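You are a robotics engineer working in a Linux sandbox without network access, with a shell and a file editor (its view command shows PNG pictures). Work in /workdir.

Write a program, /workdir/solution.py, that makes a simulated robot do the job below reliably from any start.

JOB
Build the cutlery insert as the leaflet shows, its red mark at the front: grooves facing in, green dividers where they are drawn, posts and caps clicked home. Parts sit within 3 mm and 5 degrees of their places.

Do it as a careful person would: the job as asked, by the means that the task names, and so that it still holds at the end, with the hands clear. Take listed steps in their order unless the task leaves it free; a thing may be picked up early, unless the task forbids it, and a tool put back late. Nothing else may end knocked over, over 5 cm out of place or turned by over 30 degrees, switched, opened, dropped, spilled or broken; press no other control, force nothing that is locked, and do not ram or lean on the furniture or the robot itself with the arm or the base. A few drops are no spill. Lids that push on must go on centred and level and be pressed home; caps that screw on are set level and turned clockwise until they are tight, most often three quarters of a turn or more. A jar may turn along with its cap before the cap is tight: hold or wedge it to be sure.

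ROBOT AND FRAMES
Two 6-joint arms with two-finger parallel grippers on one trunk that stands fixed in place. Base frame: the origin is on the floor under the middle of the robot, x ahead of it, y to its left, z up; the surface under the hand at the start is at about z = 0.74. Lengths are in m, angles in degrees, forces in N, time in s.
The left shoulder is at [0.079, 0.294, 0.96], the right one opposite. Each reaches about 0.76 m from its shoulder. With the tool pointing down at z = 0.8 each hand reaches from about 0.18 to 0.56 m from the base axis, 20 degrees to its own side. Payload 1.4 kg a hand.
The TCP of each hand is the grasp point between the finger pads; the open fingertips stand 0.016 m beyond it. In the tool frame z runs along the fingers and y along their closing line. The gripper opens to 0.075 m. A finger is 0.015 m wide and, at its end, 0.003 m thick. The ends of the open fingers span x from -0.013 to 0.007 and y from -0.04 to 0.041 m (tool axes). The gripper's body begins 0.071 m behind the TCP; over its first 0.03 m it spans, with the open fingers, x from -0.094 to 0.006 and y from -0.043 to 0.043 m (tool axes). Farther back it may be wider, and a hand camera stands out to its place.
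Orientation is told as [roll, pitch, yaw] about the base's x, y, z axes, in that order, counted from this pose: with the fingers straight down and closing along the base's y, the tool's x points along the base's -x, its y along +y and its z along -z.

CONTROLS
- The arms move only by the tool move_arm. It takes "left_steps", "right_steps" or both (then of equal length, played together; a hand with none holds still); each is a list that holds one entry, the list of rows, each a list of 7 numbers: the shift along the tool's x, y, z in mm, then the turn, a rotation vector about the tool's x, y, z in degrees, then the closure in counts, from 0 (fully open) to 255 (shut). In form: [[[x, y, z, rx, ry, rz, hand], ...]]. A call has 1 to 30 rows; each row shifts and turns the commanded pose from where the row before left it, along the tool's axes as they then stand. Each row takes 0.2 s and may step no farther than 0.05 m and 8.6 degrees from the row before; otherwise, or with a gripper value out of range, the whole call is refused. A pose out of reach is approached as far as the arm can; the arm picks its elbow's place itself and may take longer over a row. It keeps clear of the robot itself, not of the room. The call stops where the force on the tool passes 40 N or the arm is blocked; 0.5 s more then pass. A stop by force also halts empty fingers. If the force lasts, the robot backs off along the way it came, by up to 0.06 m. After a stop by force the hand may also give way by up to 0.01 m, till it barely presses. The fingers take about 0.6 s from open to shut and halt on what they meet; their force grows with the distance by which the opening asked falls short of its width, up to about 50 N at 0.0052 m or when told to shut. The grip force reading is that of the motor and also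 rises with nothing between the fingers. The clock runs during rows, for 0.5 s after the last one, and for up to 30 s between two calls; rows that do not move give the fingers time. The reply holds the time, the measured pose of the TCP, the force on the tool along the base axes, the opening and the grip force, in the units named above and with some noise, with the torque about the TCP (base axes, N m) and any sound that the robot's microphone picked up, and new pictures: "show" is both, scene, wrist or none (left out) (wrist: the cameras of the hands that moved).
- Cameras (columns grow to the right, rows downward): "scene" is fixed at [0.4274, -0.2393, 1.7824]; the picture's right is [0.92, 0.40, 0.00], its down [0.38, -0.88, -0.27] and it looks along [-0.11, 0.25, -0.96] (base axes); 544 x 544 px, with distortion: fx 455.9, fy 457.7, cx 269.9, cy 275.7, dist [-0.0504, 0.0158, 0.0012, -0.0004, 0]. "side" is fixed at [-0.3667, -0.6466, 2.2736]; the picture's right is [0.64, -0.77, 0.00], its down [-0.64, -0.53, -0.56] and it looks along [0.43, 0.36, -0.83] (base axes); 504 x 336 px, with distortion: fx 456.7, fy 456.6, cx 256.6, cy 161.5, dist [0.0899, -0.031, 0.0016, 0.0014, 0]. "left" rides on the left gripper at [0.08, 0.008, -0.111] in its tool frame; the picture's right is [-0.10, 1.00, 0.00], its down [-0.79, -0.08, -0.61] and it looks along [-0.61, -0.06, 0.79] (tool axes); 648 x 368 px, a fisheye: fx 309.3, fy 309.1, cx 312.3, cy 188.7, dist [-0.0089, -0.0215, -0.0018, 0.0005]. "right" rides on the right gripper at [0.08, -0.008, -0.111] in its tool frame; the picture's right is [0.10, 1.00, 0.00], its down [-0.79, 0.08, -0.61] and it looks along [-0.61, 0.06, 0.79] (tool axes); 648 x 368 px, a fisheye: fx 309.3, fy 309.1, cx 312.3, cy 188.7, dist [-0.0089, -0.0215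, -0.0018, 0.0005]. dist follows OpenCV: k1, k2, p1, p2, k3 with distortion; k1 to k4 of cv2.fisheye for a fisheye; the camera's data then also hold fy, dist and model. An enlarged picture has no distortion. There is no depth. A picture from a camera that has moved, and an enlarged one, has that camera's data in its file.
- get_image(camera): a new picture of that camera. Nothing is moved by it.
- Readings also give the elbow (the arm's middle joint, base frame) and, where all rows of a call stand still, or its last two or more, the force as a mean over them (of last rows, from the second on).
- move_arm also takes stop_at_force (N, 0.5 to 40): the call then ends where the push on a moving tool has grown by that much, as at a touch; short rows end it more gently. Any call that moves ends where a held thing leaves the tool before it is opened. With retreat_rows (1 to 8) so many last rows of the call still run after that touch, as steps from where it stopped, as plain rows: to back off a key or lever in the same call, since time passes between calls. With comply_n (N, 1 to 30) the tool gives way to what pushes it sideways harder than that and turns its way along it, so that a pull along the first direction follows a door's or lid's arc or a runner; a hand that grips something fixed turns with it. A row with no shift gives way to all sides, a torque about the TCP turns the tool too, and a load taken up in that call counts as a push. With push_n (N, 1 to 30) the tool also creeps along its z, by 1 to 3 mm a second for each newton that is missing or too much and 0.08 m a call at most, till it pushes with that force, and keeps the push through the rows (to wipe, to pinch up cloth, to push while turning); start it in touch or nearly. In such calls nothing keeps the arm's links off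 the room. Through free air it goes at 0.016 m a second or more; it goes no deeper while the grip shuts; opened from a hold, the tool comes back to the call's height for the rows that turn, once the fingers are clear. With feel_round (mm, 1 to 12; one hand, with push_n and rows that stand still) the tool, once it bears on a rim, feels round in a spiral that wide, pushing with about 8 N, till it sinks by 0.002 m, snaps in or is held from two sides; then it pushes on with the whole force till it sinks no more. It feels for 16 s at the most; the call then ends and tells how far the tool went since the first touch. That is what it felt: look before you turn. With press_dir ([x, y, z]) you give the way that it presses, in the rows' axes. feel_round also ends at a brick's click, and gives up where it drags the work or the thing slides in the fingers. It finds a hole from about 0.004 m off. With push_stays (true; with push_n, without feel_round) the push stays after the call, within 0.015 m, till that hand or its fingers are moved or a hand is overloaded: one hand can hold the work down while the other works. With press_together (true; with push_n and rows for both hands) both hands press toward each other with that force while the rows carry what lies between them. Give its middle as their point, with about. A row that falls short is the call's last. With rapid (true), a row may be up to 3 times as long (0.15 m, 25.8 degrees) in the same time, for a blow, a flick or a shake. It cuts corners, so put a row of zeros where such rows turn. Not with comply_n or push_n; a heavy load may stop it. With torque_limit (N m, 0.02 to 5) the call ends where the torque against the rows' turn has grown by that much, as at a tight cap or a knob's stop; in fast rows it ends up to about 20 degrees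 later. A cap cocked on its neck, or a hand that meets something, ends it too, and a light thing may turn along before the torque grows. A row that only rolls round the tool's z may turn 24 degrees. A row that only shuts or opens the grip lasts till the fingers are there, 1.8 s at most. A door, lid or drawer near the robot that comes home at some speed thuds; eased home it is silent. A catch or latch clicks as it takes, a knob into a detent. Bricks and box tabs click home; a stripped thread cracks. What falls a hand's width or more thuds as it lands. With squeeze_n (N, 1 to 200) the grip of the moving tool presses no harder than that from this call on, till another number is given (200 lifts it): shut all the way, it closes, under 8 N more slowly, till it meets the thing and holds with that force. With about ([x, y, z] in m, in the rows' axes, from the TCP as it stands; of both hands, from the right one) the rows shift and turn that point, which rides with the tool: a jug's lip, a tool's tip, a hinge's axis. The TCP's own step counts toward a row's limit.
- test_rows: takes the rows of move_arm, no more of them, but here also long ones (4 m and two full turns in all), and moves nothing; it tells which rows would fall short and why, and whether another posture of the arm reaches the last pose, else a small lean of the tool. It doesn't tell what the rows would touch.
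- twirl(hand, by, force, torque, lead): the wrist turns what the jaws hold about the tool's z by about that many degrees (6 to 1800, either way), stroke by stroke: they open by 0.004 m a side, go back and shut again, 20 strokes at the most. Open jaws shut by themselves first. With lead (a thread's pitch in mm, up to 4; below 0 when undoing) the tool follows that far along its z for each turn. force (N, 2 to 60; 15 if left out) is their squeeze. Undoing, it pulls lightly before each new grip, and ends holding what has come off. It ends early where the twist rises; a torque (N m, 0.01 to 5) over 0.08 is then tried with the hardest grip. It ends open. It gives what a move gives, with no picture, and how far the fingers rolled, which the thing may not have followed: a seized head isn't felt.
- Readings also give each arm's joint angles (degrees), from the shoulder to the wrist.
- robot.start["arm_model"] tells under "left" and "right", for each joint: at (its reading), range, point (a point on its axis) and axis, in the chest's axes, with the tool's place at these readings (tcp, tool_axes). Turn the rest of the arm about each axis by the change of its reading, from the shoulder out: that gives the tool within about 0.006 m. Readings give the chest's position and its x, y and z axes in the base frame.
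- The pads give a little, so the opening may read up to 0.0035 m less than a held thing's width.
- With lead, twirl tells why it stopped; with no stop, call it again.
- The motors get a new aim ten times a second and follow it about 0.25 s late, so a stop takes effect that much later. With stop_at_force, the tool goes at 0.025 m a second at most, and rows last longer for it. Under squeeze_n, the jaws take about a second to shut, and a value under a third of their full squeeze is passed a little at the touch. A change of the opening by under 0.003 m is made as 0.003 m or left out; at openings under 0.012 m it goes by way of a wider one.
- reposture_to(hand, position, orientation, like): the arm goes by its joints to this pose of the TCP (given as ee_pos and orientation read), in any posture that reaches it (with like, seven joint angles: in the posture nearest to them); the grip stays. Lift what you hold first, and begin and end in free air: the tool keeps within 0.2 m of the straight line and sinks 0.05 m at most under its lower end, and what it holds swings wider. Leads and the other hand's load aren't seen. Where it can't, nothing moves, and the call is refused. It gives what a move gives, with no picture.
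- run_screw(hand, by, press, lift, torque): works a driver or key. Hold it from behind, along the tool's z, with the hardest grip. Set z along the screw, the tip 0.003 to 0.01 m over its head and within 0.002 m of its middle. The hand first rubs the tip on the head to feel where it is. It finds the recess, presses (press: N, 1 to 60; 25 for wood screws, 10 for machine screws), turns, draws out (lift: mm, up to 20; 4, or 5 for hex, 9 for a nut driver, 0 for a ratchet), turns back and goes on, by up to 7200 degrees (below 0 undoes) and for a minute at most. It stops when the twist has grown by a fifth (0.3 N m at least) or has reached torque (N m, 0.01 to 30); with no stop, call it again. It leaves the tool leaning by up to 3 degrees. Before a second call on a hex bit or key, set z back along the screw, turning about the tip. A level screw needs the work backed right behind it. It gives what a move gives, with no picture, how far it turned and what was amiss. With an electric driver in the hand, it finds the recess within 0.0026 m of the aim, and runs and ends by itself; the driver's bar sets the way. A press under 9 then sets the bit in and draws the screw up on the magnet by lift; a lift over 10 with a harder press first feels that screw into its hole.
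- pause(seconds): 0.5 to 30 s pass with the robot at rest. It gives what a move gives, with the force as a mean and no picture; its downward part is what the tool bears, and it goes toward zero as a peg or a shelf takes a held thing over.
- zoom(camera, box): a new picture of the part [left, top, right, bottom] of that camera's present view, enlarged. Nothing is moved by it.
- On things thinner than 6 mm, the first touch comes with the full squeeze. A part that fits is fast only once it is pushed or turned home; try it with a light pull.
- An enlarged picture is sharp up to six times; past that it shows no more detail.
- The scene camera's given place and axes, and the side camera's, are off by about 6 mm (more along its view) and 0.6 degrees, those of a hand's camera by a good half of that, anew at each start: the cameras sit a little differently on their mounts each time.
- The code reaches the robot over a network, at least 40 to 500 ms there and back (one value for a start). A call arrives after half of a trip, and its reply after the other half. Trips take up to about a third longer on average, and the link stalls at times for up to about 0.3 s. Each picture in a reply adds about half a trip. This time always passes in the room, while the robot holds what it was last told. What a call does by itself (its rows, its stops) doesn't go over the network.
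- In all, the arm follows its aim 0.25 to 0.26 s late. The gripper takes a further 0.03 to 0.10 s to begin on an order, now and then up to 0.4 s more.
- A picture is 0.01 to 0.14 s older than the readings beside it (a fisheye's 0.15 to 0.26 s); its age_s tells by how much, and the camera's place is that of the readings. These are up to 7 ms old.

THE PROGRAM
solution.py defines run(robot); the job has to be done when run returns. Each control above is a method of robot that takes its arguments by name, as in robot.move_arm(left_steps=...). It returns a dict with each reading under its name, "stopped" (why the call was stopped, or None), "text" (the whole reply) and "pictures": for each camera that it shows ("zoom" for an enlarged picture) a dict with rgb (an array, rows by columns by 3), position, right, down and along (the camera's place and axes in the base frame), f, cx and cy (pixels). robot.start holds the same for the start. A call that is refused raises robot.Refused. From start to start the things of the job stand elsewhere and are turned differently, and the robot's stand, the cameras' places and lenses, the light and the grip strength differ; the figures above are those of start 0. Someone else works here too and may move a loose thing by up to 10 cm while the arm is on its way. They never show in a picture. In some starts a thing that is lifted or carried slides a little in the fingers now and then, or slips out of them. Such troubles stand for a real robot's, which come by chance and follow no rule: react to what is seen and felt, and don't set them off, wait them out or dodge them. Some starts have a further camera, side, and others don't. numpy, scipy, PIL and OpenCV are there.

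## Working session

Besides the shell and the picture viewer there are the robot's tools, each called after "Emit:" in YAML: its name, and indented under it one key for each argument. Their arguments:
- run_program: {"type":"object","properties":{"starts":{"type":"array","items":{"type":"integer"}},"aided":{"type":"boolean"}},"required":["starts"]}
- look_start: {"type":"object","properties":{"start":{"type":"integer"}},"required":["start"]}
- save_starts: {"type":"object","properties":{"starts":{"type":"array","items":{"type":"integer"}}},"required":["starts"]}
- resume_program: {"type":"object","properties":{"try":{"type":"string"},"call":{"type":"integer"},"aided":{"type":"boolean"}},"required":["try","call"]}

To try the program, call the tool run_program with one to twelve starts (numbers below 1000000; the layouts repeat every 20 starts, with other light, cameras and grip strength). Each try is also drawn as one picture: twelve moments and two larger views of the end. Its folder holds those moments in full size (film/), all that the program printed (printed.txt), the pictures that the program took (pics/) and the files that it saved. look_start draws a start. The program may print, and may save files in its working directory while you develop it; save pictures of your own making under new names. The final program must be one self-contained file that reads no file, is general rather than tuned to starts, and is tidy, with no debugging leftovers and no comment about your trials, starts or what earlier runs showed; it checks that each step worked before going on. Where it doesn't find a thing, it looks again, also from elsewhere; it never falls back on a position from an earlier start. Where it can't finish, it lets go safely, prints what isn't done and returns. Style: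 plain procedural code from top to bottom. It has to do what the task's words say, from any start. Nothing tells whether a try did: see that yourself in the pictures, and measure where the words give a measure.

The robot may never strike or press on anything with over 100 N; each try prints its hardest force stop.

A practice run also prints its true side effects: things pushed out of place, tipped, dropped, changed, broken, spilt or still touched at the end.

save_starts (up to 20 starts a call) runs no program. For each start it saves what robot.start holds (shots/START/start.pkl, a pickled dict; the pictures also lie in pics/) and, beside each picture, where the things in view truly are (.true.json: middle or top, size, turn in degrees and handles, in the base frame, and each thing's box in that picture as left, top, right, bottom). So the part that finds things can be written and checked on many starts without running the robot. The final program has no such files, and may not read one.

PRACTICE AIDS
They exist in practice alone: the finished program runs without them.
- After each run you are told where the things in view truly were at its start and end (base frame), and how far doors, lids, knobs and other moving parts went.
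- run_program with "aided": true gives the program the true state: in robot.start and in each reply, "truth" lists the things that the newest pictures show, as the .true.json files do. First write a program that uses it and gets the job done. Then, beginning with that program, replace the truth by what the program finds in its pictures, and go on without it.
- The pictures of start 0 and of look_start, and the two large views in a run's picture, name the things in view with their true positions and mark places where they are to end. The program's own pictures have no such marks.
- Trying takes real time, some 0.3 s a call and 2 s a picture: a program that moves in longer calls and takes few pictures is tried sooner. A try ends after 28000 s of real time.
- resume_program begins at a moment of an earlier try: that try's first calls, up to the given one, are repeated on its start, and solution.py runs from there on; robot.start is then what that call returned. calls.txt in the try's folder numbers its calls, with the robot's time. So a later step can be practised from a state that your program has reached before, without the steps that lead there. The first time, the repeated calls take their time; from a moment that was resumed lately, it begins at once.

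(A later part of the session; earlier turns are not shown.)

```bash
cd /workdir; cat src/40_vision.py src/50_motion.py
```

```text
# ---------------------------------------------------------------- fitting the parts' edges to pictures

def camera_frame(picture):
    return pose(picture['position'], np.c_[picture['right'], picture['down'], picture['along']])


def to_pixels(picture, points):
    """Where points of the camera's frame appear."""
    flat = points[..., :2] / np.maximum(points[..., 2:], 0.01)
    if picture.get('model') == 'fisheye':
        size = norm(flat, axis=-1, keepdims=True) + 1e-9
        flat = flat * np.arctan(size) / size
    return flat * picture['f'] + (picture['cx'], picture['cy'])


def enlarge(camera, frame, points):
    """A new, enlarged picture of the part of a camera's view that holds these points."""
    whole = world.cameras[camera]
    size = np.array(whole['rgb'].shape[1::-1])
    pixels = np.clip(to_pixels(whole, apply(inv(frame), points)), 0, size)
    half = np.maximum(np.ptp(pixels, axis=0) / 2 + 4, size[0] / 12)
    middle = np.clip((pixels.min(0) + pixels.max(0)) / 2, np.minimum(half, size / 2), np.maximum(size - half, size / 2))
    box = np.r_[np.maximum(middle - half, 0), np.minimum(middle + half, size)]
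    picture = world.robot.zoom(camera=camera, box=[int(v) for v in box])['pictures']['zoom']
    light = np.log(picture['rgb'].astype(np.float32) + 14)
    red, green, blue = np.moveaxis(light, 2, 0)
    tone = np.dstack([light.mean(2), 1.2 * (red - blue), 1.5 * (green - (red + blue) / 2)])
    return SimpleNamespace(picture=picture, frame=frame, tone=cv2.GaussianBlur(tone, (0, 0), 0.7), maps={},
                           size=np.array(tone.shape[1::-1]), robot=robot_solids())


def robot_solids():
    solids = []
    for arm in world.arms.values():
        tool = true_tool(arm)
        frames = tool @ inv(links(arm.hand, arm.q)[6]) @ links(arm.hand, arm.q)
        solids += [planes @ inv(frames[link]) for link, planes in LINK_SOLIDS.items()]
        for (low, z0), (high, z1) in hand_blocks(arm.opening / MM + 2):
            solids.append((solid(low, z0, z1, high) - (0, 0, 0, 1.4 * MM)) @ inv(tool))
    return np.array(solids)


def hidden(eye, points, solids):
    """Which points a solid hides from the eye."""
    result = np.zeros(len(points), bool)
    for planes in solids:
        start = planes[:, :3] @ eye + planes[:, 3] + 0.4 * MM
        if start.max() < 8 * MM:
            continue  # the camera's own housing
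        end = planes[:, :3] @ points.T + planes[:, 3:] + 0.4 * MM
        some = np.flatnonzero((end[start > 0] < 0).all(0) & ~result)
        start, end = start[:, None], end[:, some]
        crossing = start / np.where(start == end, 1e-9, start - end)
        result[some] = np.where(start > 0, crossing, 0).max(0) < np.where(end > 0, crossing, 1).min(0)
    return result


def visible_edges(view, parts, shift):
    """Short pieces of the parts' edges that the view should show once they are shifted, and whose they are."""
    to_camera = inv(view.frame) @ shift
    edges = np.concatenate([apply(part.pose, part.shape.edges) for part in parts])
    depth = np.maximum(apply(to_camera, edges)[..., 2].mean(1), 0.06)
    counts = np.clip(np.round(norm(edges[:, 1] - edges[:, 0], axis=1) * view.picture['f'] / depth / 14), 1, 60).astype(int)
    edge = np.repeat(np.arange(len(edges)), counts)
    rank = np.arange(len(edge)) - np.repeat(np.cumsum(counts) - counts, counts)
    share = np.c_[rank + 0.1, rank + 0.9] / counts[edge, None]
    pieces = edges[edge, :1] + share[..., None] * (edges[edge, 1:] - edges[edge, :1])
    seen = apply(to_camera, pieces)
    pixels = to_pixels(view.picture, seen)
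    shown = ((seen[..., 2] > 0.03).all(1) & ((pixels > 4) & (pixels < view.size - 5)).all((1, 2))
             & (norm(pixels[:, 1] - pixels[:, 0], axis=1) > 2.5))
    others = [part for part in world.parts if all(part is not one for one in parts)]
    solids = np.concatenate([part.shape.solids @ inv(part.pose) for part in parts]
                            + [part.shape.solids @ inv(part.pose) @ shift for part in others] + [view.robot @ shift])
    shown[shown] = ~hidden(inv(to_camera)[:3, 3], pieces[shown].reshape(-1, 3), solids).reshape(-1, 2).any(1)
    return pieces[shown], np.repeat(np.arange(len(parts)), [len(part.shape.edges) for part in parts])[edge[shown]]


def edge_geometry(view, pieces, pivot):
    """The pieces' ends and normals in the picture, and how a twist about the pivot moves them across."""
    seen = apply(inv(view.frame), pieces)
    ends = to_pixels(view.picture, seen)
    along = ends[:, 1] - ends[:, 0]
    normals = along[:, ::-1] * (1, -1) / norm(along, axis=1, keepdims=True)
    middle, pivot = seen.mean(1), inv(view.frame) @ pivot
    slope = np.c_[normals, -(normals * middle[:, :2]).sum(1) / middle[:, 2]] * view.picture['f'] / middle[:, 2:]
    return ends, normals, np.c_[slope @ pivot[:3, :3], np.cross(middle - pivot[:3, 3], slope) @ pivot[:3, :3]]


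def edge_nearness(view, blur):
    """For twelve directions, how near each pixel is to an edge of that direction."""
    if not view.maps:
        tone = cv2.GaussianBlur(view.tone, (0, 0), 0.8)
        gx, gy = cv2.Sobel(tone, cv2.CV_32F, 1, 0) / 4, cv2.Sobel(tone, cv2.CV_32F, 0, 1) / 4
        xx, yy, xy = (gx * gx).sum(2), (gy * gy).sum(2), (gx * gy).sum(2)
        angle, size = np.arctan2(2 * xy, xx - yy) / 2, np.sqrt(xx + yy) * 1000
        found = cv2.Canny((size * np.cos(angle)).astype(np.int16), (size * np.sin(angle)).astype(np.int16),
                          35, 70, L2gradient=True) > 0
        view.maps[0] = np.array([cv2.distanceTransform(
            (~found | (abs(np.sin(angle - way * np.pi / 12)) > 0.27)).astype(np.uint8), cv2.DIST_L2, 3) for way in range(12)])
    if blur not in view.maps:
        near = np.array([m - 0.7 * cv2.blur(m, (61, 61)) for m in np.exp(-0.5 * (view.maps[0] / blur) ** 2)])
        near[:, [0, -1]] = near[:, :, [0, -1]] = 0
        view.maps[blur] = near
    return view.maps[blur]


def search(views, parts, pivot, doubt, count=2000):
    """Coarse-to-fine search for the twist about the pivot that puts the parts on the views' edges."""
    random = np.random.default_rng(0)
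    samples, slopes = [], []
    for view in views:
        pieces = random.permutation(visible_edges(view, parts, np.eye(4))[0])[:300 // len(views)]
        _, normals, slope = edge_geometry(view, pieces, pivot)
        ways = np.round(np.arctan2(normals[:, 1], normals[:, 0]) / np.pi * 12).astype(np.int32) % 12
        samples.append((view, apply(inv(pivot), pieces.mean(1)).T.astype(np.float32), ways))
        slopes.append(slope)
    slopes = np.concatenate(slopes)
    if len(slopes) < 12:
        return np.zeros(6), 0
    stiffness, prior = slopes.T @ slopes / len(slopes), inv(doubt)

    def score(twists, blur):
        total = 0
        for view, points, ways in samples:
            frames = (inv(view.frame) @ pivot @ twist(twists)).astype(np.float32)
            seen = frames[:, :3, :3] @ points + frames[:, :3, 3:]
            scale = view.picture['f'] / np.maximum(seen[:, 2], 0.01)
            columns = np.clip(seen[:, 0] * scale + (view.picture['cx'] + 0.5), 0, view.size[0] - 1).astype(np.int32)
            rows = np.clip(seen[:, 1] * scale + (view.picture['cy'] + 0.5), 0, view.size[1] - 1).astype(np.int32)
            total = total + edge_nearness(view, blur)[ways, rows, columns].sum(1)
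        return total / len(slopes) - 0.002 * (twists @ prior * twists).sum(1)

    twists = random.multivariate_normal(np.zeros(6), doubt * 1.5, count * 3)
    twists[0] = 0
    reach = np.sqrt(np.trace(stiffness @ doubt))
    for blur in [b for b in (20, 12, 8, 8, 5, 5, 3, 3, 2, 2) if b <= max(reach / 1.5, 3)]:
        twists = twists[np.argsort(-score(twists, blur))[:600]]
        best = []
        while len(twists) and len(best) < 20:
            best.append(twists[0])
            apart = twists - twists[0]
            twists = twists[(apart @ stiffness * apart).sum(1) > (blur / 2) ** 2]
        steps = random.multivariate_normal(np.zeros(6), inv(stiffness * 7.4 / blur ** 2 + prior * 3), (count // len(best), len(best)))
        twists = np.r_[best, (steps + best).reshape(-1, 6)]
    scores = score(twists, 2)
    return twists[scores.argmax()], scores.max()


def edge_peaks(view, ends, normals):
    """Offsets and strengths of the edges that the picture shows across each piece."""
    steps = np.arange(-9, 9.01, 0.5)
    grid = (ends[:, None, :1] + np.linspace(0, 1, 7)[:, None, None] * (ends[:, None, 1:] - ends[:, None, :1])
            + steps[:, None] * normals[:, None, None]).reshape(len(ends), -1, 2).astype(np.float32)
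    tones = cv2.remap(view.tone, grid[..., 0], grid[..., 1], cv2.INTER_LINEAR, borderMode=cv2.BORDER_REPLICATE)
    tones = tones.reshape(len(ends), 7, -1, 3).mean(1)
    change = norm(tones[:, 4:] - tones[:, :-4], axis=2)
    a, b, c = change[:, :-2], change[:, 1:-1], change[:, 2:]
    peak = (b > a) & (b >= c) & (b > 0.025)
    return peak * (steps[3:-3] + 0.25 * (a - c) / np.minimum(a - 2 * b + c, -1e-9)), peak * b / (b + 0.08)


def align(views, parts, pivot, doubt):
    """Fits the parts to the views as one body in which each has its slack. Gives their shift, its doubt and a score."""
    six, score = search(views, parts, pivot, doubt)
    shift, found = pivot @ twist(six) @ inv(pivot), []
    for view in views:
        pieces, owners = visible_edges(view, parts, shift)
        if len(pieces):
            ends, normals, slopes = edge_geometry(view, apply(shift, pieces), pivot)
            found.append((owners, slopes, *edge_peaks(view, ends, normals)))
    if not score or not found:
        return np.eye(4), doubt, 0
    owners, slopes, offsets, strengths = (np.concatenate(column) for column in zip(*found))
    belongs = owners == np.arange(len(parts))[:, None]
    slack = np.array([carried(np.diag(part.slack ** 2), inv(pivot) @ part.pose) for part in parts]) * (len(parts) > 1)
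    prior, step, own = inv(doubt), np.zeros(6), np.zeros((len(parts), 6))
    for width in np.repeat((2.5, 1.5, 1.0, 0.7), 6):
        expected = (slopes * (step + own)[owners]).sum(1, keepdims=True)
        weights = strengths * np.exp(-0.5 * ((offsets - expected) / width) ** 2)
        weights /= weights.sum(1, keepdims=True) + 0.15
        hold = (belongs * weights.sum(1))[:, None] * slopes.T @ slopes
        pull = ((belongs * (weights * offsets).sum(1)) @ slopes)[..., None]
        soft = inv(np.eye(6) + hold @ slack)
        stiffness = (soft @ hold).sum(0) + prior
        step = np.linalg.solve(stiffness, (soft @ pull).sum(0)[:, 0] - prior @ six)
        own = (slack @ soft @ (pull - hold @ step[:, None]))[..., 0]
    return pivot @ twist(step) @ twist(six) @ inv(pivot), inv(stiffness), score


# ---------------------------------------------------------------- moving

def other(arm):
    return world.arms['left' if arm.hand == 'right' else 'right']


def rows_needed(step):
    return int(max(norm(step[:3]) / 0.048, norm(step[3:]) / (8.3 * DEG))) + 1


def send(arm, aims, rest=0):
    """Commands the arm through these joint angles, then lets it rest for some rows."""
    rows = []
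    for q in aims:
        goal = links(arm.hand, np.clip(q, LIMITS[0] + (1, 1, 19, 1, 1, 1), LIMITS[1] - 1))[6]
        for left in range(rows_needed(untwist(inv(arm.aim) @ goal)), 0, -1):
            step = untwist(inv(arm.aim) @ goal) / left
            if norm(step[:3]) < 0.2 * MM:
                step[2] -= 0.4 * MM  # the robot leaves out rows that hardly move
            arm.aim = arm.aim @ twist(step)
            rows.append([*(step[:3] / MM).tolist(), *(step[3:] / DEG).tolist(), arm.closure])
    rows += [[0, 0, 0, 0, 0, 0, arm.closure]] * rest
    for first in range(0, len(rows), 30):
        reply = world.robot.move_arm(**{arm.hand + '_steps': [rows[first:first + 30]]})
        take_readings(reply)
        if reply['stopped'] or 'out of reach' in reply['text']:
            rest_here(arm)
            raise Trouble(f"the {arm.hand} arm was stopped: {reply['stopped'] or 'out of reach'}")


def rest_here(arm):
    """Makes the pose that the arm has got to its command."""
    reply, hand = world.reply, arm.hand
    arm.aim = read_tool(reply, hand)
    with suppress(world.robot.Refused):
        take_readings(world.robot.reposture_to(hand=hand, position=list(reply[hand + '_ee_pos']), like=list(
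            reply[hand + '_joint angles']), orientation=list(reply[hand + '_orientation'])))


def follow(arm, path, free=True):
    """Moves through these joint readings, leading each joint by as much as its friction holds it back."""
    ways, aims, last = np.zeros(6), [], arm.q
    for q in path:
        ways = np.where(abs(q - last) > 0.01, np.sign(q - last), ways)
        aims.append(q + arm.lead.mean(0) + ways * (arm.lead[1] - arm.lead[0]) / 2)
        last = q
    send(arm, aims, rest=1)
    if free:
        arm.lead += 0.35 * (last - arm.q) * np.array([ways < 0, ways > 0])
        usual = np.array([-FRICTION, FRICTION])
        arm.lead = np.clip(arm.lead, usual - 1.3 * FRICTION, usual + 1.3 * FRICTION)


def glide(arm, goal, stride=0.012, free=True):
    """Moves the tool along a straight line."""
    now = true_tool(arm)
    step = untwist(inv(now) @ goal)
    count = int(max(norm(step[:3]) / stride, norm(step[3:]) / (4 * DEG))) + 1
    follow(arm, [joints_for(arm, now @ twist(step * (i + 1) / count)) for i in range(count)], free)


def point_slopes(arm, point):
    """Shift and turn of a point of the tool along the kit's axes, for a degree of each joint."""
    frames = links(arm.hand, arm.q)
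    into_kit = true_tool(arm)[:3, :3] @ frames[6, :3, :3].T
    return np.kron(np.eye(2), into_kit) @ jacobian(arm.hand, frames, apply(frames[6], point))


def nudge(arm, point, error, weights):
    """One small correction, made with those joints that promise the least scatter."""
    slopes, error = weights @ point_slopes(arm, point), weights @ error
    noise = np.c_[inv(point_slopes(arm, np.zeros(3))) * SCATTER, np.diag([0.15, 0.1, 0.1, 0.1, 0.06, 0.06])]
    options = []
    for used in list(product((0, 1), repeat=6))[1:]:
        some = slopes * used
        change = np.linalg.solve(some.T @ some + 0.5 * np.eye(6), some.T @ error)
        options.append((((some @ change - error) ** 4).sum() + 0.25 * norm(some @ noise) ** 2, change))
    follow(arm, [arm.q + min(options, key=lambda option: option[0])[1]])


def steer(arm, goal, held, weights, tries=12):
    """Brings a frame that rides on the tool to its goal, until no weighted error is over one."""
    for attempt in range(tries):
        error = offset(goal, true_tool(arm) @ held)
        keep('steer', e=weights @ error, lead=arm.lead[1] - arm.lead[0])
        if abs(weights @ error).max() < 1 + 0.05 * attempt:
            break
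        nudge(arm, held[:3, 3], error, weights)
    return attempt == 0


def set_fingers(arm, opening):
    """Opens the fingers to so many millimetres, or shuts them with 0."""
    arm.closure = int(np.clip(round(255 * (1 - opening / 75)), 0, 255))
    send(arm, [], rest=3)


@lru_cache
def hand_dots(opening):
    """Points along the edges of a hand whose fingers are so many millimetres apart."""
    edges = [edge for (low, z0), (high, z1) in hand_blocks(opening)
             for edge in (*rim(low, z0), *rim(high, z1), *np.stack([level(low, z0), level(high, z1)], 1))]
    return np.unique(dots(edges, 12 * MM).round(4), axis=0)


def clearance(tools, points, leave_out, hulls=()):
    """For each tool frame, the least distance from points of the tool to anything else."""
    hulls = [*hulls, *SURROUNDINGS, ROBOT_STAND @ inv(world.base)]
    hulls += [part.shape.hull @ inv(part.pose) for part in world.parts if part is not leave_out]
    points = (points @ tools[:, :3, :3].transpose(0, 2, 1) + tools[:, None, :3, 3]).transpose(0, 2, 1)
    return np.min([(planes[:, :3] @ points + planes[:, 3:]).max(1).min(1) for planes in hulls], axis=0)


def drawn_in(arm, q, height):
    """Joint readings with the tool this much higher, and nearer to the shoulder if the reach needs it."""
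    tool = true_tool(arm, q)
    inward = shoulder(arm) - tool[:3, 3]
    inward = inward * (1, 1, 0) / norm(inward[:2])
    options = joints_for(arm, pose(np.outer(np.r_[0:0.1:0.01, 0:-0.12:-0.01], inward)) @ raised(tool, height))
    return options[np.argmax(joint_room(options) > 2)] if height else q


def joint_path(arm, corners):
    """Rows from corner to corner in joint space, easing in and out."""
    path = []
    for a, b in zip(corners, corners[1:]):
        length = norm(links(arm.hand, a)[6, :3, 3] - links(arm.hand, b)[6, :3, 3])
        count = int(max(length / 0.025, abs(b - a).max() / 4.5) + 1.9)
        path += [a + (b - a) * (1 - np.cos(np.pi * (i + 1) / count)) / 2 for i in range(count) if abs(b - a).max() > 0]
    return path


def travel(arm, goal):
    """Moves through free air to these joint readings, going higher where something is in the way."""
    points = hand_dots(round(arm.opening / MM))
    if arm.part:
        points = np.r_[points, apply(arm.held, arm.part.shape.dots)]
    other_hand = solid(rectangle(-100, 105, -70, 70), -200, 16) @ inv(true_tool(other(arm)))
    options = []
    for rise, fall in sorted(product((0, 0.03, 0.06, 0.1), repeat=2), key=sum):
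        path = joint_path(arm, [arm.q, drawn_in(arm, arm.q, rise), drawn_in(arm, goal, fall), goal])
        tools = np.array([true_tool(arm, q) for q in [arm.q] + path])
        room = clearance(tools, points, arm.part, [other_hand])
        wanted = [room[end] - 0.002 + 0.15 * norm(tools[:, :3, 3] - tools[end, :3, 3], axis=1) for end in (0, -1)]
        options.append(((np.minimum(np.minimum(*wanted), 0.02) - room).max(), path))
        if options[-1][0] <= 0:
            break
    lacking, path = min(options, key=lambda option: option[0])
    if lacking > 0: note('travel', arm.hand, 'lacking', round(lacking / MM))
    if lacking > 0.012:
        raise Trouble(f'the {arm.hand} arm finds no free way')
    follow(arm, path)
```

```bash
cd /workdir; cat src/60_look.py src/65_hunt.py src/70_plan.py
```

```text
# ---------------------------------------------------------------- looking

OUT_OF_VIEW = np.array([-60., 0, 95, 70, 90, 0])
GOOD_FIT = 0.25


def box_corners(frame, x, y, z):
    return apply(frame, np.array(list(product(x, y, z))))


def standing_parts():
    return [part for part in world.parts if all(part is not arm.part for arm in world.arms.values())]


def find_kit():
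    """Finds the kit in the scene camera's picture; this ties the kit's frame to the robot's."""
    given = camera_frame(world.cameras['scene'])
    best = (0, None)
    for x, y in product((0.46, 0.36, 0.56), (0, 0.12, -0.12)):
        world.base = inv(pose((x, y, 0.752)))
        view = enlarge('scene', world.base @ given, box_corners(np.eye(4), (-0.24, 0.24), (-0.42, 0.42), (0,)))
        for doubt in (spread(55, 45, 10, 0.4, 0.4, 3), spread(8, 8, 12, 0.5, 0.5, 1)):
            shift, _, score = align([view], world.parts, np.eye(4), np.diag(doubt ** 2))
            view.frame = inv(shift) @ view.frame
        best = max(best, (score, view.frame), key=lambda option: option[0])
        if score > 0.35:
            break
    if best[0] < GOOD_FIT:
        raise Trouble('the kit is not to be seen')
    world.scene = best[1]
    kit, eye = given @ inv(world.scene), given[:3, 3]
    origin = eye + (kit[:3, 3] - eye) * (0.752 - eye[2]) / (kit[2, 3] - eye[2])
    world.base = inv(pose(origin, turn('z', np.arctan2(kit[1, 0], kit[0, 0]) / DEG)))


def place_camera(arm, view, widen):
    """Learns from a view of the kit where that hand truly is. Tells whether the view pinned it down."""
    arm.doubt[LOCAL, LOCAL] += np.diag(spread(0.2, 0.2, 0.2, 0.05, 0.05, 0.05) ** 2)
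    slopes = camera_slopes(arm)
    shift, doubt, score = align([view], standing_parts(), view.frame, slopes @ arm.doubt @ slopes.T * widen)
    if score > GOOD_FIT:
        learn_camera(arm, inv(shift) @ view.frame, doubt + np.diag(spread(0.05, 0.05, 0.05, 0.015, 0.015, 0.015) ** 2))
    return score > GOOD_FIT and np.diag(doubt)[:3].max() < (0.8 * MM) ** 2


def look(arm, points=None):
    """A picture from a hand's camera, of these points or of what is near the fingers, fitted to the kit."""
    frame = true_camera(arm)
    view = enlarge(arm.hand, frame, apply(frame, [(-0.6, -0.53, 1), (0.6, 0.17, 1)]) if points is None else points)
    if not place_camera(arm, view, 2):
        frame = true_camera(arm)
        place_camera(arm, enlarge(arm.hand, frame, apply(frame, [(-1.3, -0.7, 1), (1.3, 0.5, 1)])), 4)
    view.frame, view.robot = true_camera(arm), robot_solids()
    if arm.part:
        arm.part.pose = true_tool(arm) @ arm.held
    return view


def tool_frame(position, yaw=0, tilt=0):
    """A tool frame with the fingers down, turned about the vertical and tilted about their closing line."""
    return pose(position, turn('z', yaw) @ turn('y', -np.asarray(tilt)) @ DOWN)


def watch_post(arm):
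    """Joint readings at which the hand is out of the other's way and its camera sees the plate from the side."""
    s = SIDE[arm.hand]
    x, height, tilt = (v.ravel() for v in np.meshgrid((-0.12, -0.08, -0.04, 0), (0.26, 0.23, 0.2), (42, 38)))
    q = joints_for(arm, tool_frame(np.c_[x, 0 * x + 0.3 * s, height], -s * np.arctan2(0.3, -x) / DEG, tilt))
    return q[np.argmax(np.minimum(joint_room(q), 5))]


PLATE_ROOM = box_corners(np.eye(4), (-0.14, 0.14), (-0.17, 0.17), (0, 0.11))


def watch(arm):
    if norm(arm.q - watch_post(arm)) > 12:
        travel(arm, watch_post(arm))
    return look(arm, PLATE_ROOM)


def measure_fingertips(arm):
    """Corrects the camera's place on the hand from a picture of the open fingertips over the white plate."""
    travel(arm, joints_for(arm, tool_frame((-0.04, 0.02 * SIDE[arm.hand], 0.07), -25 * SIDE[arm.hand], 5)))
    tips = np.array([[5.5, side * (arm.opening / MM / 2 + 1.2), 15.5] for side in (-1, 1)]) * MM
    view = enlarge(arm.hand, arm.mount, box_corners(np.eye(4), (-0.03, 0.025), (-0.055, 0.055), (0, 0.02)))
    light, rays = view.tone[..., 0], []
    for tip in apply(inv(arm.mount), tips):
        (column, row), reach = to_pixels(view.picture, tip), int(11 * MM * view.picture['f'] / tip[2])
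        left, top = max(int(column) - reach, 0), max(int(row) - reach, 0)
        window = light[top:top + 3 * reach, left:left + 2 * reach]
        rows, columns = np.nonzero(window < (np.percentile(window[-reach:], 10) + np.percentile(window[:4], 10)) / 2)
        apex = rows < rows.min() + reach / 9
        rays.append([(left + columns[apex].mean() - view.picture['cx']) / view.picture['f'],
                     (top + rows[apex].mean() - view.picture['cy']) / view.picture['f'], 1])
    rays = np.array(rays) @ arm.mount[:3, :3].T
    rays /= norm(rays[:, [0, 2]], axis=1, keepdims=True)
    middle = rays.mean(0) * (tips[1, 1] - tips[0, 1]) / (rays[1, 1] - rays[0, 1])
    correction = tips.mean(0) - middle - arm.mount[:3, 3]
    note('tips', arm.hand, correction / MM, world.robot.z)
    if norm(correction) < 15 * MM:
        arm.mount = pose(correction) @ arm.mount
        arm.errors[MOUNT][:3] = 0
        arm.doubt[MOUNT, :] = arm.doubt[:, MOUNT] = 0
        arm.doubt[MOUNT, MOUNT] = np.diag(spread(0.5, 0.5, 0.5, 0.4, 0.4, 0.4) ** 2)
        arm.doubt[LOCAL, LOCAL] += np.diag(spread(3, 3, 3, 0.3, 0.3, 0.3) ** 2)


def start_up(robot):
    world.robot, world.reply, world.cameras = robot, robot.start, robot.start['pictures']
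    world.arms = {hand: new_arm(hand, robot.start) for hand in SIDE}
    world.parts = [new_part('plate', np.eye(4))] + [
        new_part(kind, frame, 9 if kind == 'post' else 13) for kind in RACKS for frame in RACKS[kind]]
    for arm in world.arms.values():
        follow(arm, joint_path(arm, [arm.q, OUT_OF_VIEW]))
    find_kit()


# ---------------------------------------------------------------- finding loose parts

SURE_FIT = (0.5, 0.68)
TABLE_TILES = [box_corners(np.eye(4), (-0.29, 0.22), (y - 0.17, y + 0.17), (0,)) for y in (0, -0.28, 0.28)]


def part_room(part, frame, margin):
    x, y = part.shape.half + margin
    return box_corners(frame, (-x, x), (-y, y), (-margin, part.shape.top + margin))


def view_from(camera, points):
    return enlarge(camera, world.scene, points) if camera == 'scene' else look(world.arms[camera], points)


def free_view(camera):
    """Brings the arms to where that camera sees the table."""
    for arm in world.arms.values():
        if arm.hand == camera:
            watch(arm)
        elif camera == 'scene' and norm(arm.q - OUT_OF_VIEW) > 12:
            travel(arm, OUT_OF_VIEW)


def fit_part(part, views, guesses, least=GOOD_FIT):
    """Corrects a part's pose from the views. Each guess is a pose, a pivot and a doubt. Tells whether it was found."""
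    best, found = least, part.pose
    for part.pose, pivot, doubt in guesses:
        shift, _, score = align(views, [part], pivot, np.diag(doubt ** 2))
        if score > best:
            best, found = score + 0.06, shift @ part.pose
        if score > max(least, 0.5):
            break
    part.pose = found
    return best > least


def ground(x, y):
    """The height of the plate, the board or the table."""
    return np.select([(abs(x) < 0.122) & (abs(y) < 0.152), (x > -0.14) & (x < 0.193) & (abs(y) < 0.375)], [0.01, 0], -0.012)


def resting_turns(kind):
    """The ways in which a loose part can stand or lie."""
    if kind == 'cap':
        return [np.eye(3)]
    step = 10 if SHAPES[kind].half[0] < 0.05 else 4
    return [turn('z', yaw) @ turn('x', roll) for roll, end in ((0, 180), (90, 360)) for yaw in range(0, end, step)]


def likely_places(view, kind, count):
    """Resting poses at which the view shows edges like those of such a part, the likeliest first."""
    body, step = SHAPES[kind], 0.003 if kind == 'cap' else 0.005
    x, y = np.mgrid[-0.29:0.22:step, -0.42:0.42:step]
    to_camera = inv(view.frame)
    grid = apply(to_camera, np.stack([x, y, ground(x, y)], -1))
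    depth = np.median(grid[..., 2][grid[..., 2] > 0.1])
    near = edge_nearness(view, max(round(0.6 * step * view.picture['f'] / depth), 2))
    found = []
    for rotation in resting_turns(kind):
        rest = pose((0, 0, -(body.dots @ rotation.T)[:, 2].min()), rotation)
        edges = apply(rest, body.edges)
        edge = np.searchsorted(np.cumsum(norm(edges[:, 1] - edges[:, 0], axis=1)), np.linspace(0, 0.999, 110) * norm(edges[:, 1] - edges[:, 0], axis=1).sum())
        share = (np.arange(110) * 0.618 % 1)[:, None]
        points = edges[edge, 0] + share * (edges[edge, 1] - edges[edge, 0])
        shown = ~hidden(view.frame[:3, 3], points, body.solids @ inv(rest))
        ends = to_pixels(view.picture, apply(to_camera, edges[edge[shown]]))
        ways = np.round(np.arctan2(*((ends[:, 1] - ends[:, 0]) * (-1, 1)).T) / np.pi * 12).astype(int) % 12
        pixels = to_pixels(view.picture, grid[:, :, None].astype(np.float32) + (points[shown] @ to_camera[:3, :3].T).astype(np.float32))
        columns, rows = np.moveaxis(np.clip(pixels + 0.5, 0, view.size - 1).astype(np.int32), -1, 0)
        score = near[ways, rows, columns].mean(-1)
        peaks = np.flatnonzero(score == cv2.dilate(score, np.ones((7, 7))))
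        for i in peaks[np.argsort(-score.flat[peaks])[:count]]:
            found.append((score.flat[i], pose((x.flat[i], y.flat[i], ground(x.flat[i], y.flat[i]))) @ rest))
    note('likely', [(round(float(s), 2), (p[:2, 3] / MM).round().tolist()) for s, p in sorted(found, key=lambda option: -option[0])[:8]])
    return [place for _, place in sorted(found, key=lambda option: -option[0])[:count]]


def face_grooves(wall, view):
    """Turns a wall's pose round if the view shows its grooves on the other side."""
    fit_part(wall, [view], [(wall.pose, wall.pose, spread(1, 1, 0.3, 0.3, 0.1, 0.2))])
    edges, scores = wall.shape.edges, []
    grooves = edges[(abs(edges[..., 0]) < wall.shape.half[0] - 0.01).all(1) & (np.ptp(edges[..., 0], axis=1) < 0.015)]
    frames = [wall.pose, wall.pose @ pose(rotation=turn('z', 180))]
    for wall.pose in frames:
        wall.shape = SimpleNamespace(**dict(vars(wall.shape), edges=grooves))
        scores.append(search([view], [wall], wall.pose, np.diag(spread(0.5, 0.2, 0.1, 0.1, 0.02, 0.05) ** 2), 100)[1])
    note('grooves', np.round(scores, 2))
    wall.shape = SHAPES[wall.kind]
    wall.pose = wall.home.frame = wall.home.frame @ pose(rotation=turn('z', 180 * (scores[1] > scores[0] + 0.1)))


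def hunt(kind, near, guesses=()):
    """A part of this kind that is not yet known: at a guessed pose, near a point or anywhere, by one camera after another."""
    hulls = [part.shape.hull @ inv(part.pose) for part in world.parts if part.kind == kind]
    tiles = [box_corners(pose(near * np.array((1, 1, 0))), (-0.13, 0.13), (-0.17, 0.17), (0,))] + TABLE_TILES
    for camera, tile in product(('scene', *SIDE), [None] + tiles):
        free_view(camera)
        fits = [(SURE_FIT[kind == 'cap'], None)]
        for frame in guesses if tile is None else likely_places(view_from(camera, tile), kind, 6):
            part = new_part(kind, frame)
            eye = world.scene if camera == 'scene' else true_camera(world.arms[camera])
            if not hidden(eye[:3, 3], apply(frame, part.shape.dots.mean(0)[None]), hulls)[0]:
                view = view_from(camera, part_room(part, frame, 0.02))
                doubt = spread(3, 3, 0.3, 0.1, 0.1, 0.1) if kind == 'cap' else spread(4, 4, 0.5, 0.5, 0.5, 4)
                shift, _, score = align([view], [part], pose(frame[:3, 3]), np.diag(doubt ** 2))
                fits.append((score, shift @ frame))
                if score > 0.8:
                    break
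        score, frame = max(fits, key=lambda fit: fit[0])
        if frame is not None:
            note('! found', kind, camera, round(score, 2), mmdeg(untwist(frame)).round())
            return frame
    raise Trouble(f'a {kind} is not to be found')


def find_again(part):
    """Looks for a part that may have been moved or dropped."""
    world.parts = [one for one in world.parts if one is not part]
    part.pose = hunt(part.kind, part.pose[:3, 3], [part.home.frame])
    world.parts.append(part)
    error = offset(part.pose, part.home.frame)
    if norm(error[:3]) > 6 * MM or norm(error[3:]) > 8 * DEG and part.kind != 'cap':
        part.home = place_for(part.pose)
        if 'wall' in part.kind and part.pose[2, 2] > 0.9:
            face_grooves(part, view_from('scene', part_room(part, part.pose, 0.01)))
    elif part.kind != 'cap' or part.home.entry:
        part.pose = part.home.frame
# ---------------------------------------------------------------- choosing a hand and a grip

DETOUR = 6


def opening_for(width):
    return min(width + 22, 75)


@lru_cache
def grip_sets(kind):
    """For each width by which a part can be held: the tool frames in the part's frame, and how little each is liked."""
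    def grips(width, yaws, offsets, tilts, height, pad):
        yaw, along, tilt = np.array(list(product(yaws, offsets, tilts)), float).T
        tools = tool_frame(np.c_[along, 0 * along, 0 * along + height] * MM, yaw, tilt) @ pose(-np.array(pad) * MM)
        if kind == 'cap':
            tools[:, :3, 3] -= turn('z', yaw)[..., 0] * (8 - tilt[:, None] / 9) * MM
        points = np.array([apply(tool, hand_dots(opening_for(width))) for tool in tools])
        free = (points @ body.hull[:, :3].T + body.hull[:, 3]).max(2).min(1) > 4 * MM
        return width, tools[free], ((along / 50) ** 2 + ((tilt - 10) / 25) ** 2 + 1.5 * (width > 50))[free]

    body = SHAPES[kind]
    length, thickness = np.round(2 * body.half / MM)
    if kind == 'post':
        return [grips(thickness, range(0, 360, 90), (0,), range(0, 56, 5), 30, (-2, 0, 6))]
    if kind == 'cap':
        return [grips(thickness, range(0, 360, 15), (0,), range(0, 46, 5), 2.5, (7, 0, 16))]
    offsets = [at for at in (0, -12, 12, -34, 34, -68, 68, -98, 98) if abs(at) < length / 2 - 18]
    sets = [grips(thickness, (0, 180), offsets, range(-20, 41, 5), 38, (-2, 0, 8))]
    if length < 70:
        sets.append(grips(length, (90, 270), (0,), range(0, 46, 5), 42, (-2, 0, 10)))
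    return sets


def leaned(frame, lean):
    """A frame tipped toward the robot about its own origin."""
    return pose(frame[:3, 3], turn('y', -lean) @ frame[:3, :3])


def strain(arm, tools):
    """How awkward these tool frames are for the arm: nothing, more, or endless where they are out of reach."""
    q = joints_for(arm, tools)
    to_limit = np.minimum(q - LIMITS[0], LIMITS[1] - q).min(-1)
    reached = (joint_room(q) > 0) & (to_limit > 3) & (SIDE[arm.hand] * tools[..., 1, 3] > -0.16)
    return np.where(reached, (np.maximum(62 - q[..., 2], 0) / 12) ** 2 + np.maximum(8 - to_limit, 0) / 2, np.inf)


def ways_to_hold(part, start):
    """The hands, widths, grips and costs with which the part can be taken from a pose. Setbacks bring other grips in."""
    ways = [(arm, arm.width, inv(arm.held)[None], np.zeros(1)) for arm in world.arms.values() if arm.part is part]
    if ways and start is part.pose:
        return ways
    ways, random = [], np.random.default_rng(world.setbacks)
    for arm, (width, grips, dislike) in product(world.arms.values(), grip_sets(part.kind)):
        costs = dislike + np.maximum(strain(arm, start @ grips), strain(arm, raised(start, 0.028) @ grips))
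        costs += max(world.setbacks - 1, 0) * random.uniform(0, 3, len(grips))
        some = np.flatnonzero(costs < np.inf)
        some = some[clearance(raised(start, 0.003) @ grips[some], hand_dots(opening_for(width)), part) > 2.5 * MM]
        ways += [(arm, width, grips[some], costs[some])] if len(some) else []
    return ways


def best_carry(part, start, place):
    """The easiest way for one hand to take the part from a pose to a place, or None."""
    options = []
    for (arm, width, grips, taking), angle, lean in product(ways_to_hold(part, start), place.turns, place.leans):
        end = place.frame @ pose(rotation=turn('z', angle))
        mouth = leaned(raised(end, place.entry), lean)
        release = mouth if lean else raised(end, place.entry / 2 * (width > 50))
        placing = np.maximum(strain(arm, raised(mouth, 0.02) @ grips), strain(arm, release @ grips))
        costs = taking + 1.5 * placing + (3 + lean / 3) * (lean > 0)
        options += [SimpleNamespace(cost=cost, arm=arm, grip=grip, width=width, end=end, mouth=mouth, release=release,
                                    lean=lean, place=place) for cost, grip in zip(costs, grips) if cost < np.inf]
    for carry in sorted(options, key=lambda option: option.cost)[:400]:
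        tool = raised(carry.release, 0.003) @ carry.grip
        if clearance(tool[None], hand_dots(opening_for(carry.width)), part)[0] > 2.5 * MM:
            return carry
    return None


def is_free(place, part):
    """Whether a slot or hole is empty, or a spot on the open has room for the part."""
    gaps = [norm(p.pose[:3, 3] - place.frame[:3, 3]) for p in standing_parts()[1:]]
    if place.entry:
        return min(gaps) > 0.02
    return min(gaps) > 0.05 and clearance(raised(place.frame, 0.02)[None], part.shape.dots, part)[0] > 0.015


def best_route(parts, place, stations=()):
    """The part to take and its first carry on the easiest way to the place, by way of a station if need be."""
    routes = [(carry.cost, part, carry) for part in parts for carry in [best_carry(part, part.pose, place)] if carry]
    if min([route[0] for route in routes], default=np.inf) > DETOUR:
        for station in filter(lambda station: is_free(station, parts[0]), stations):
            second = best_carry(parts[0], station.frame, place)
            for part in parts if second else ():
                first = best_carry(part, part.pose, station)
                if first:
                    routes.append((first.cost + second.cost + DETOUR, part, first))
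    if not routes:
        raise Trouble(f'no hand can bring a {parts[0].kind} to its place')
    return min(routes, key=lambda route: route[0])[1:]
```

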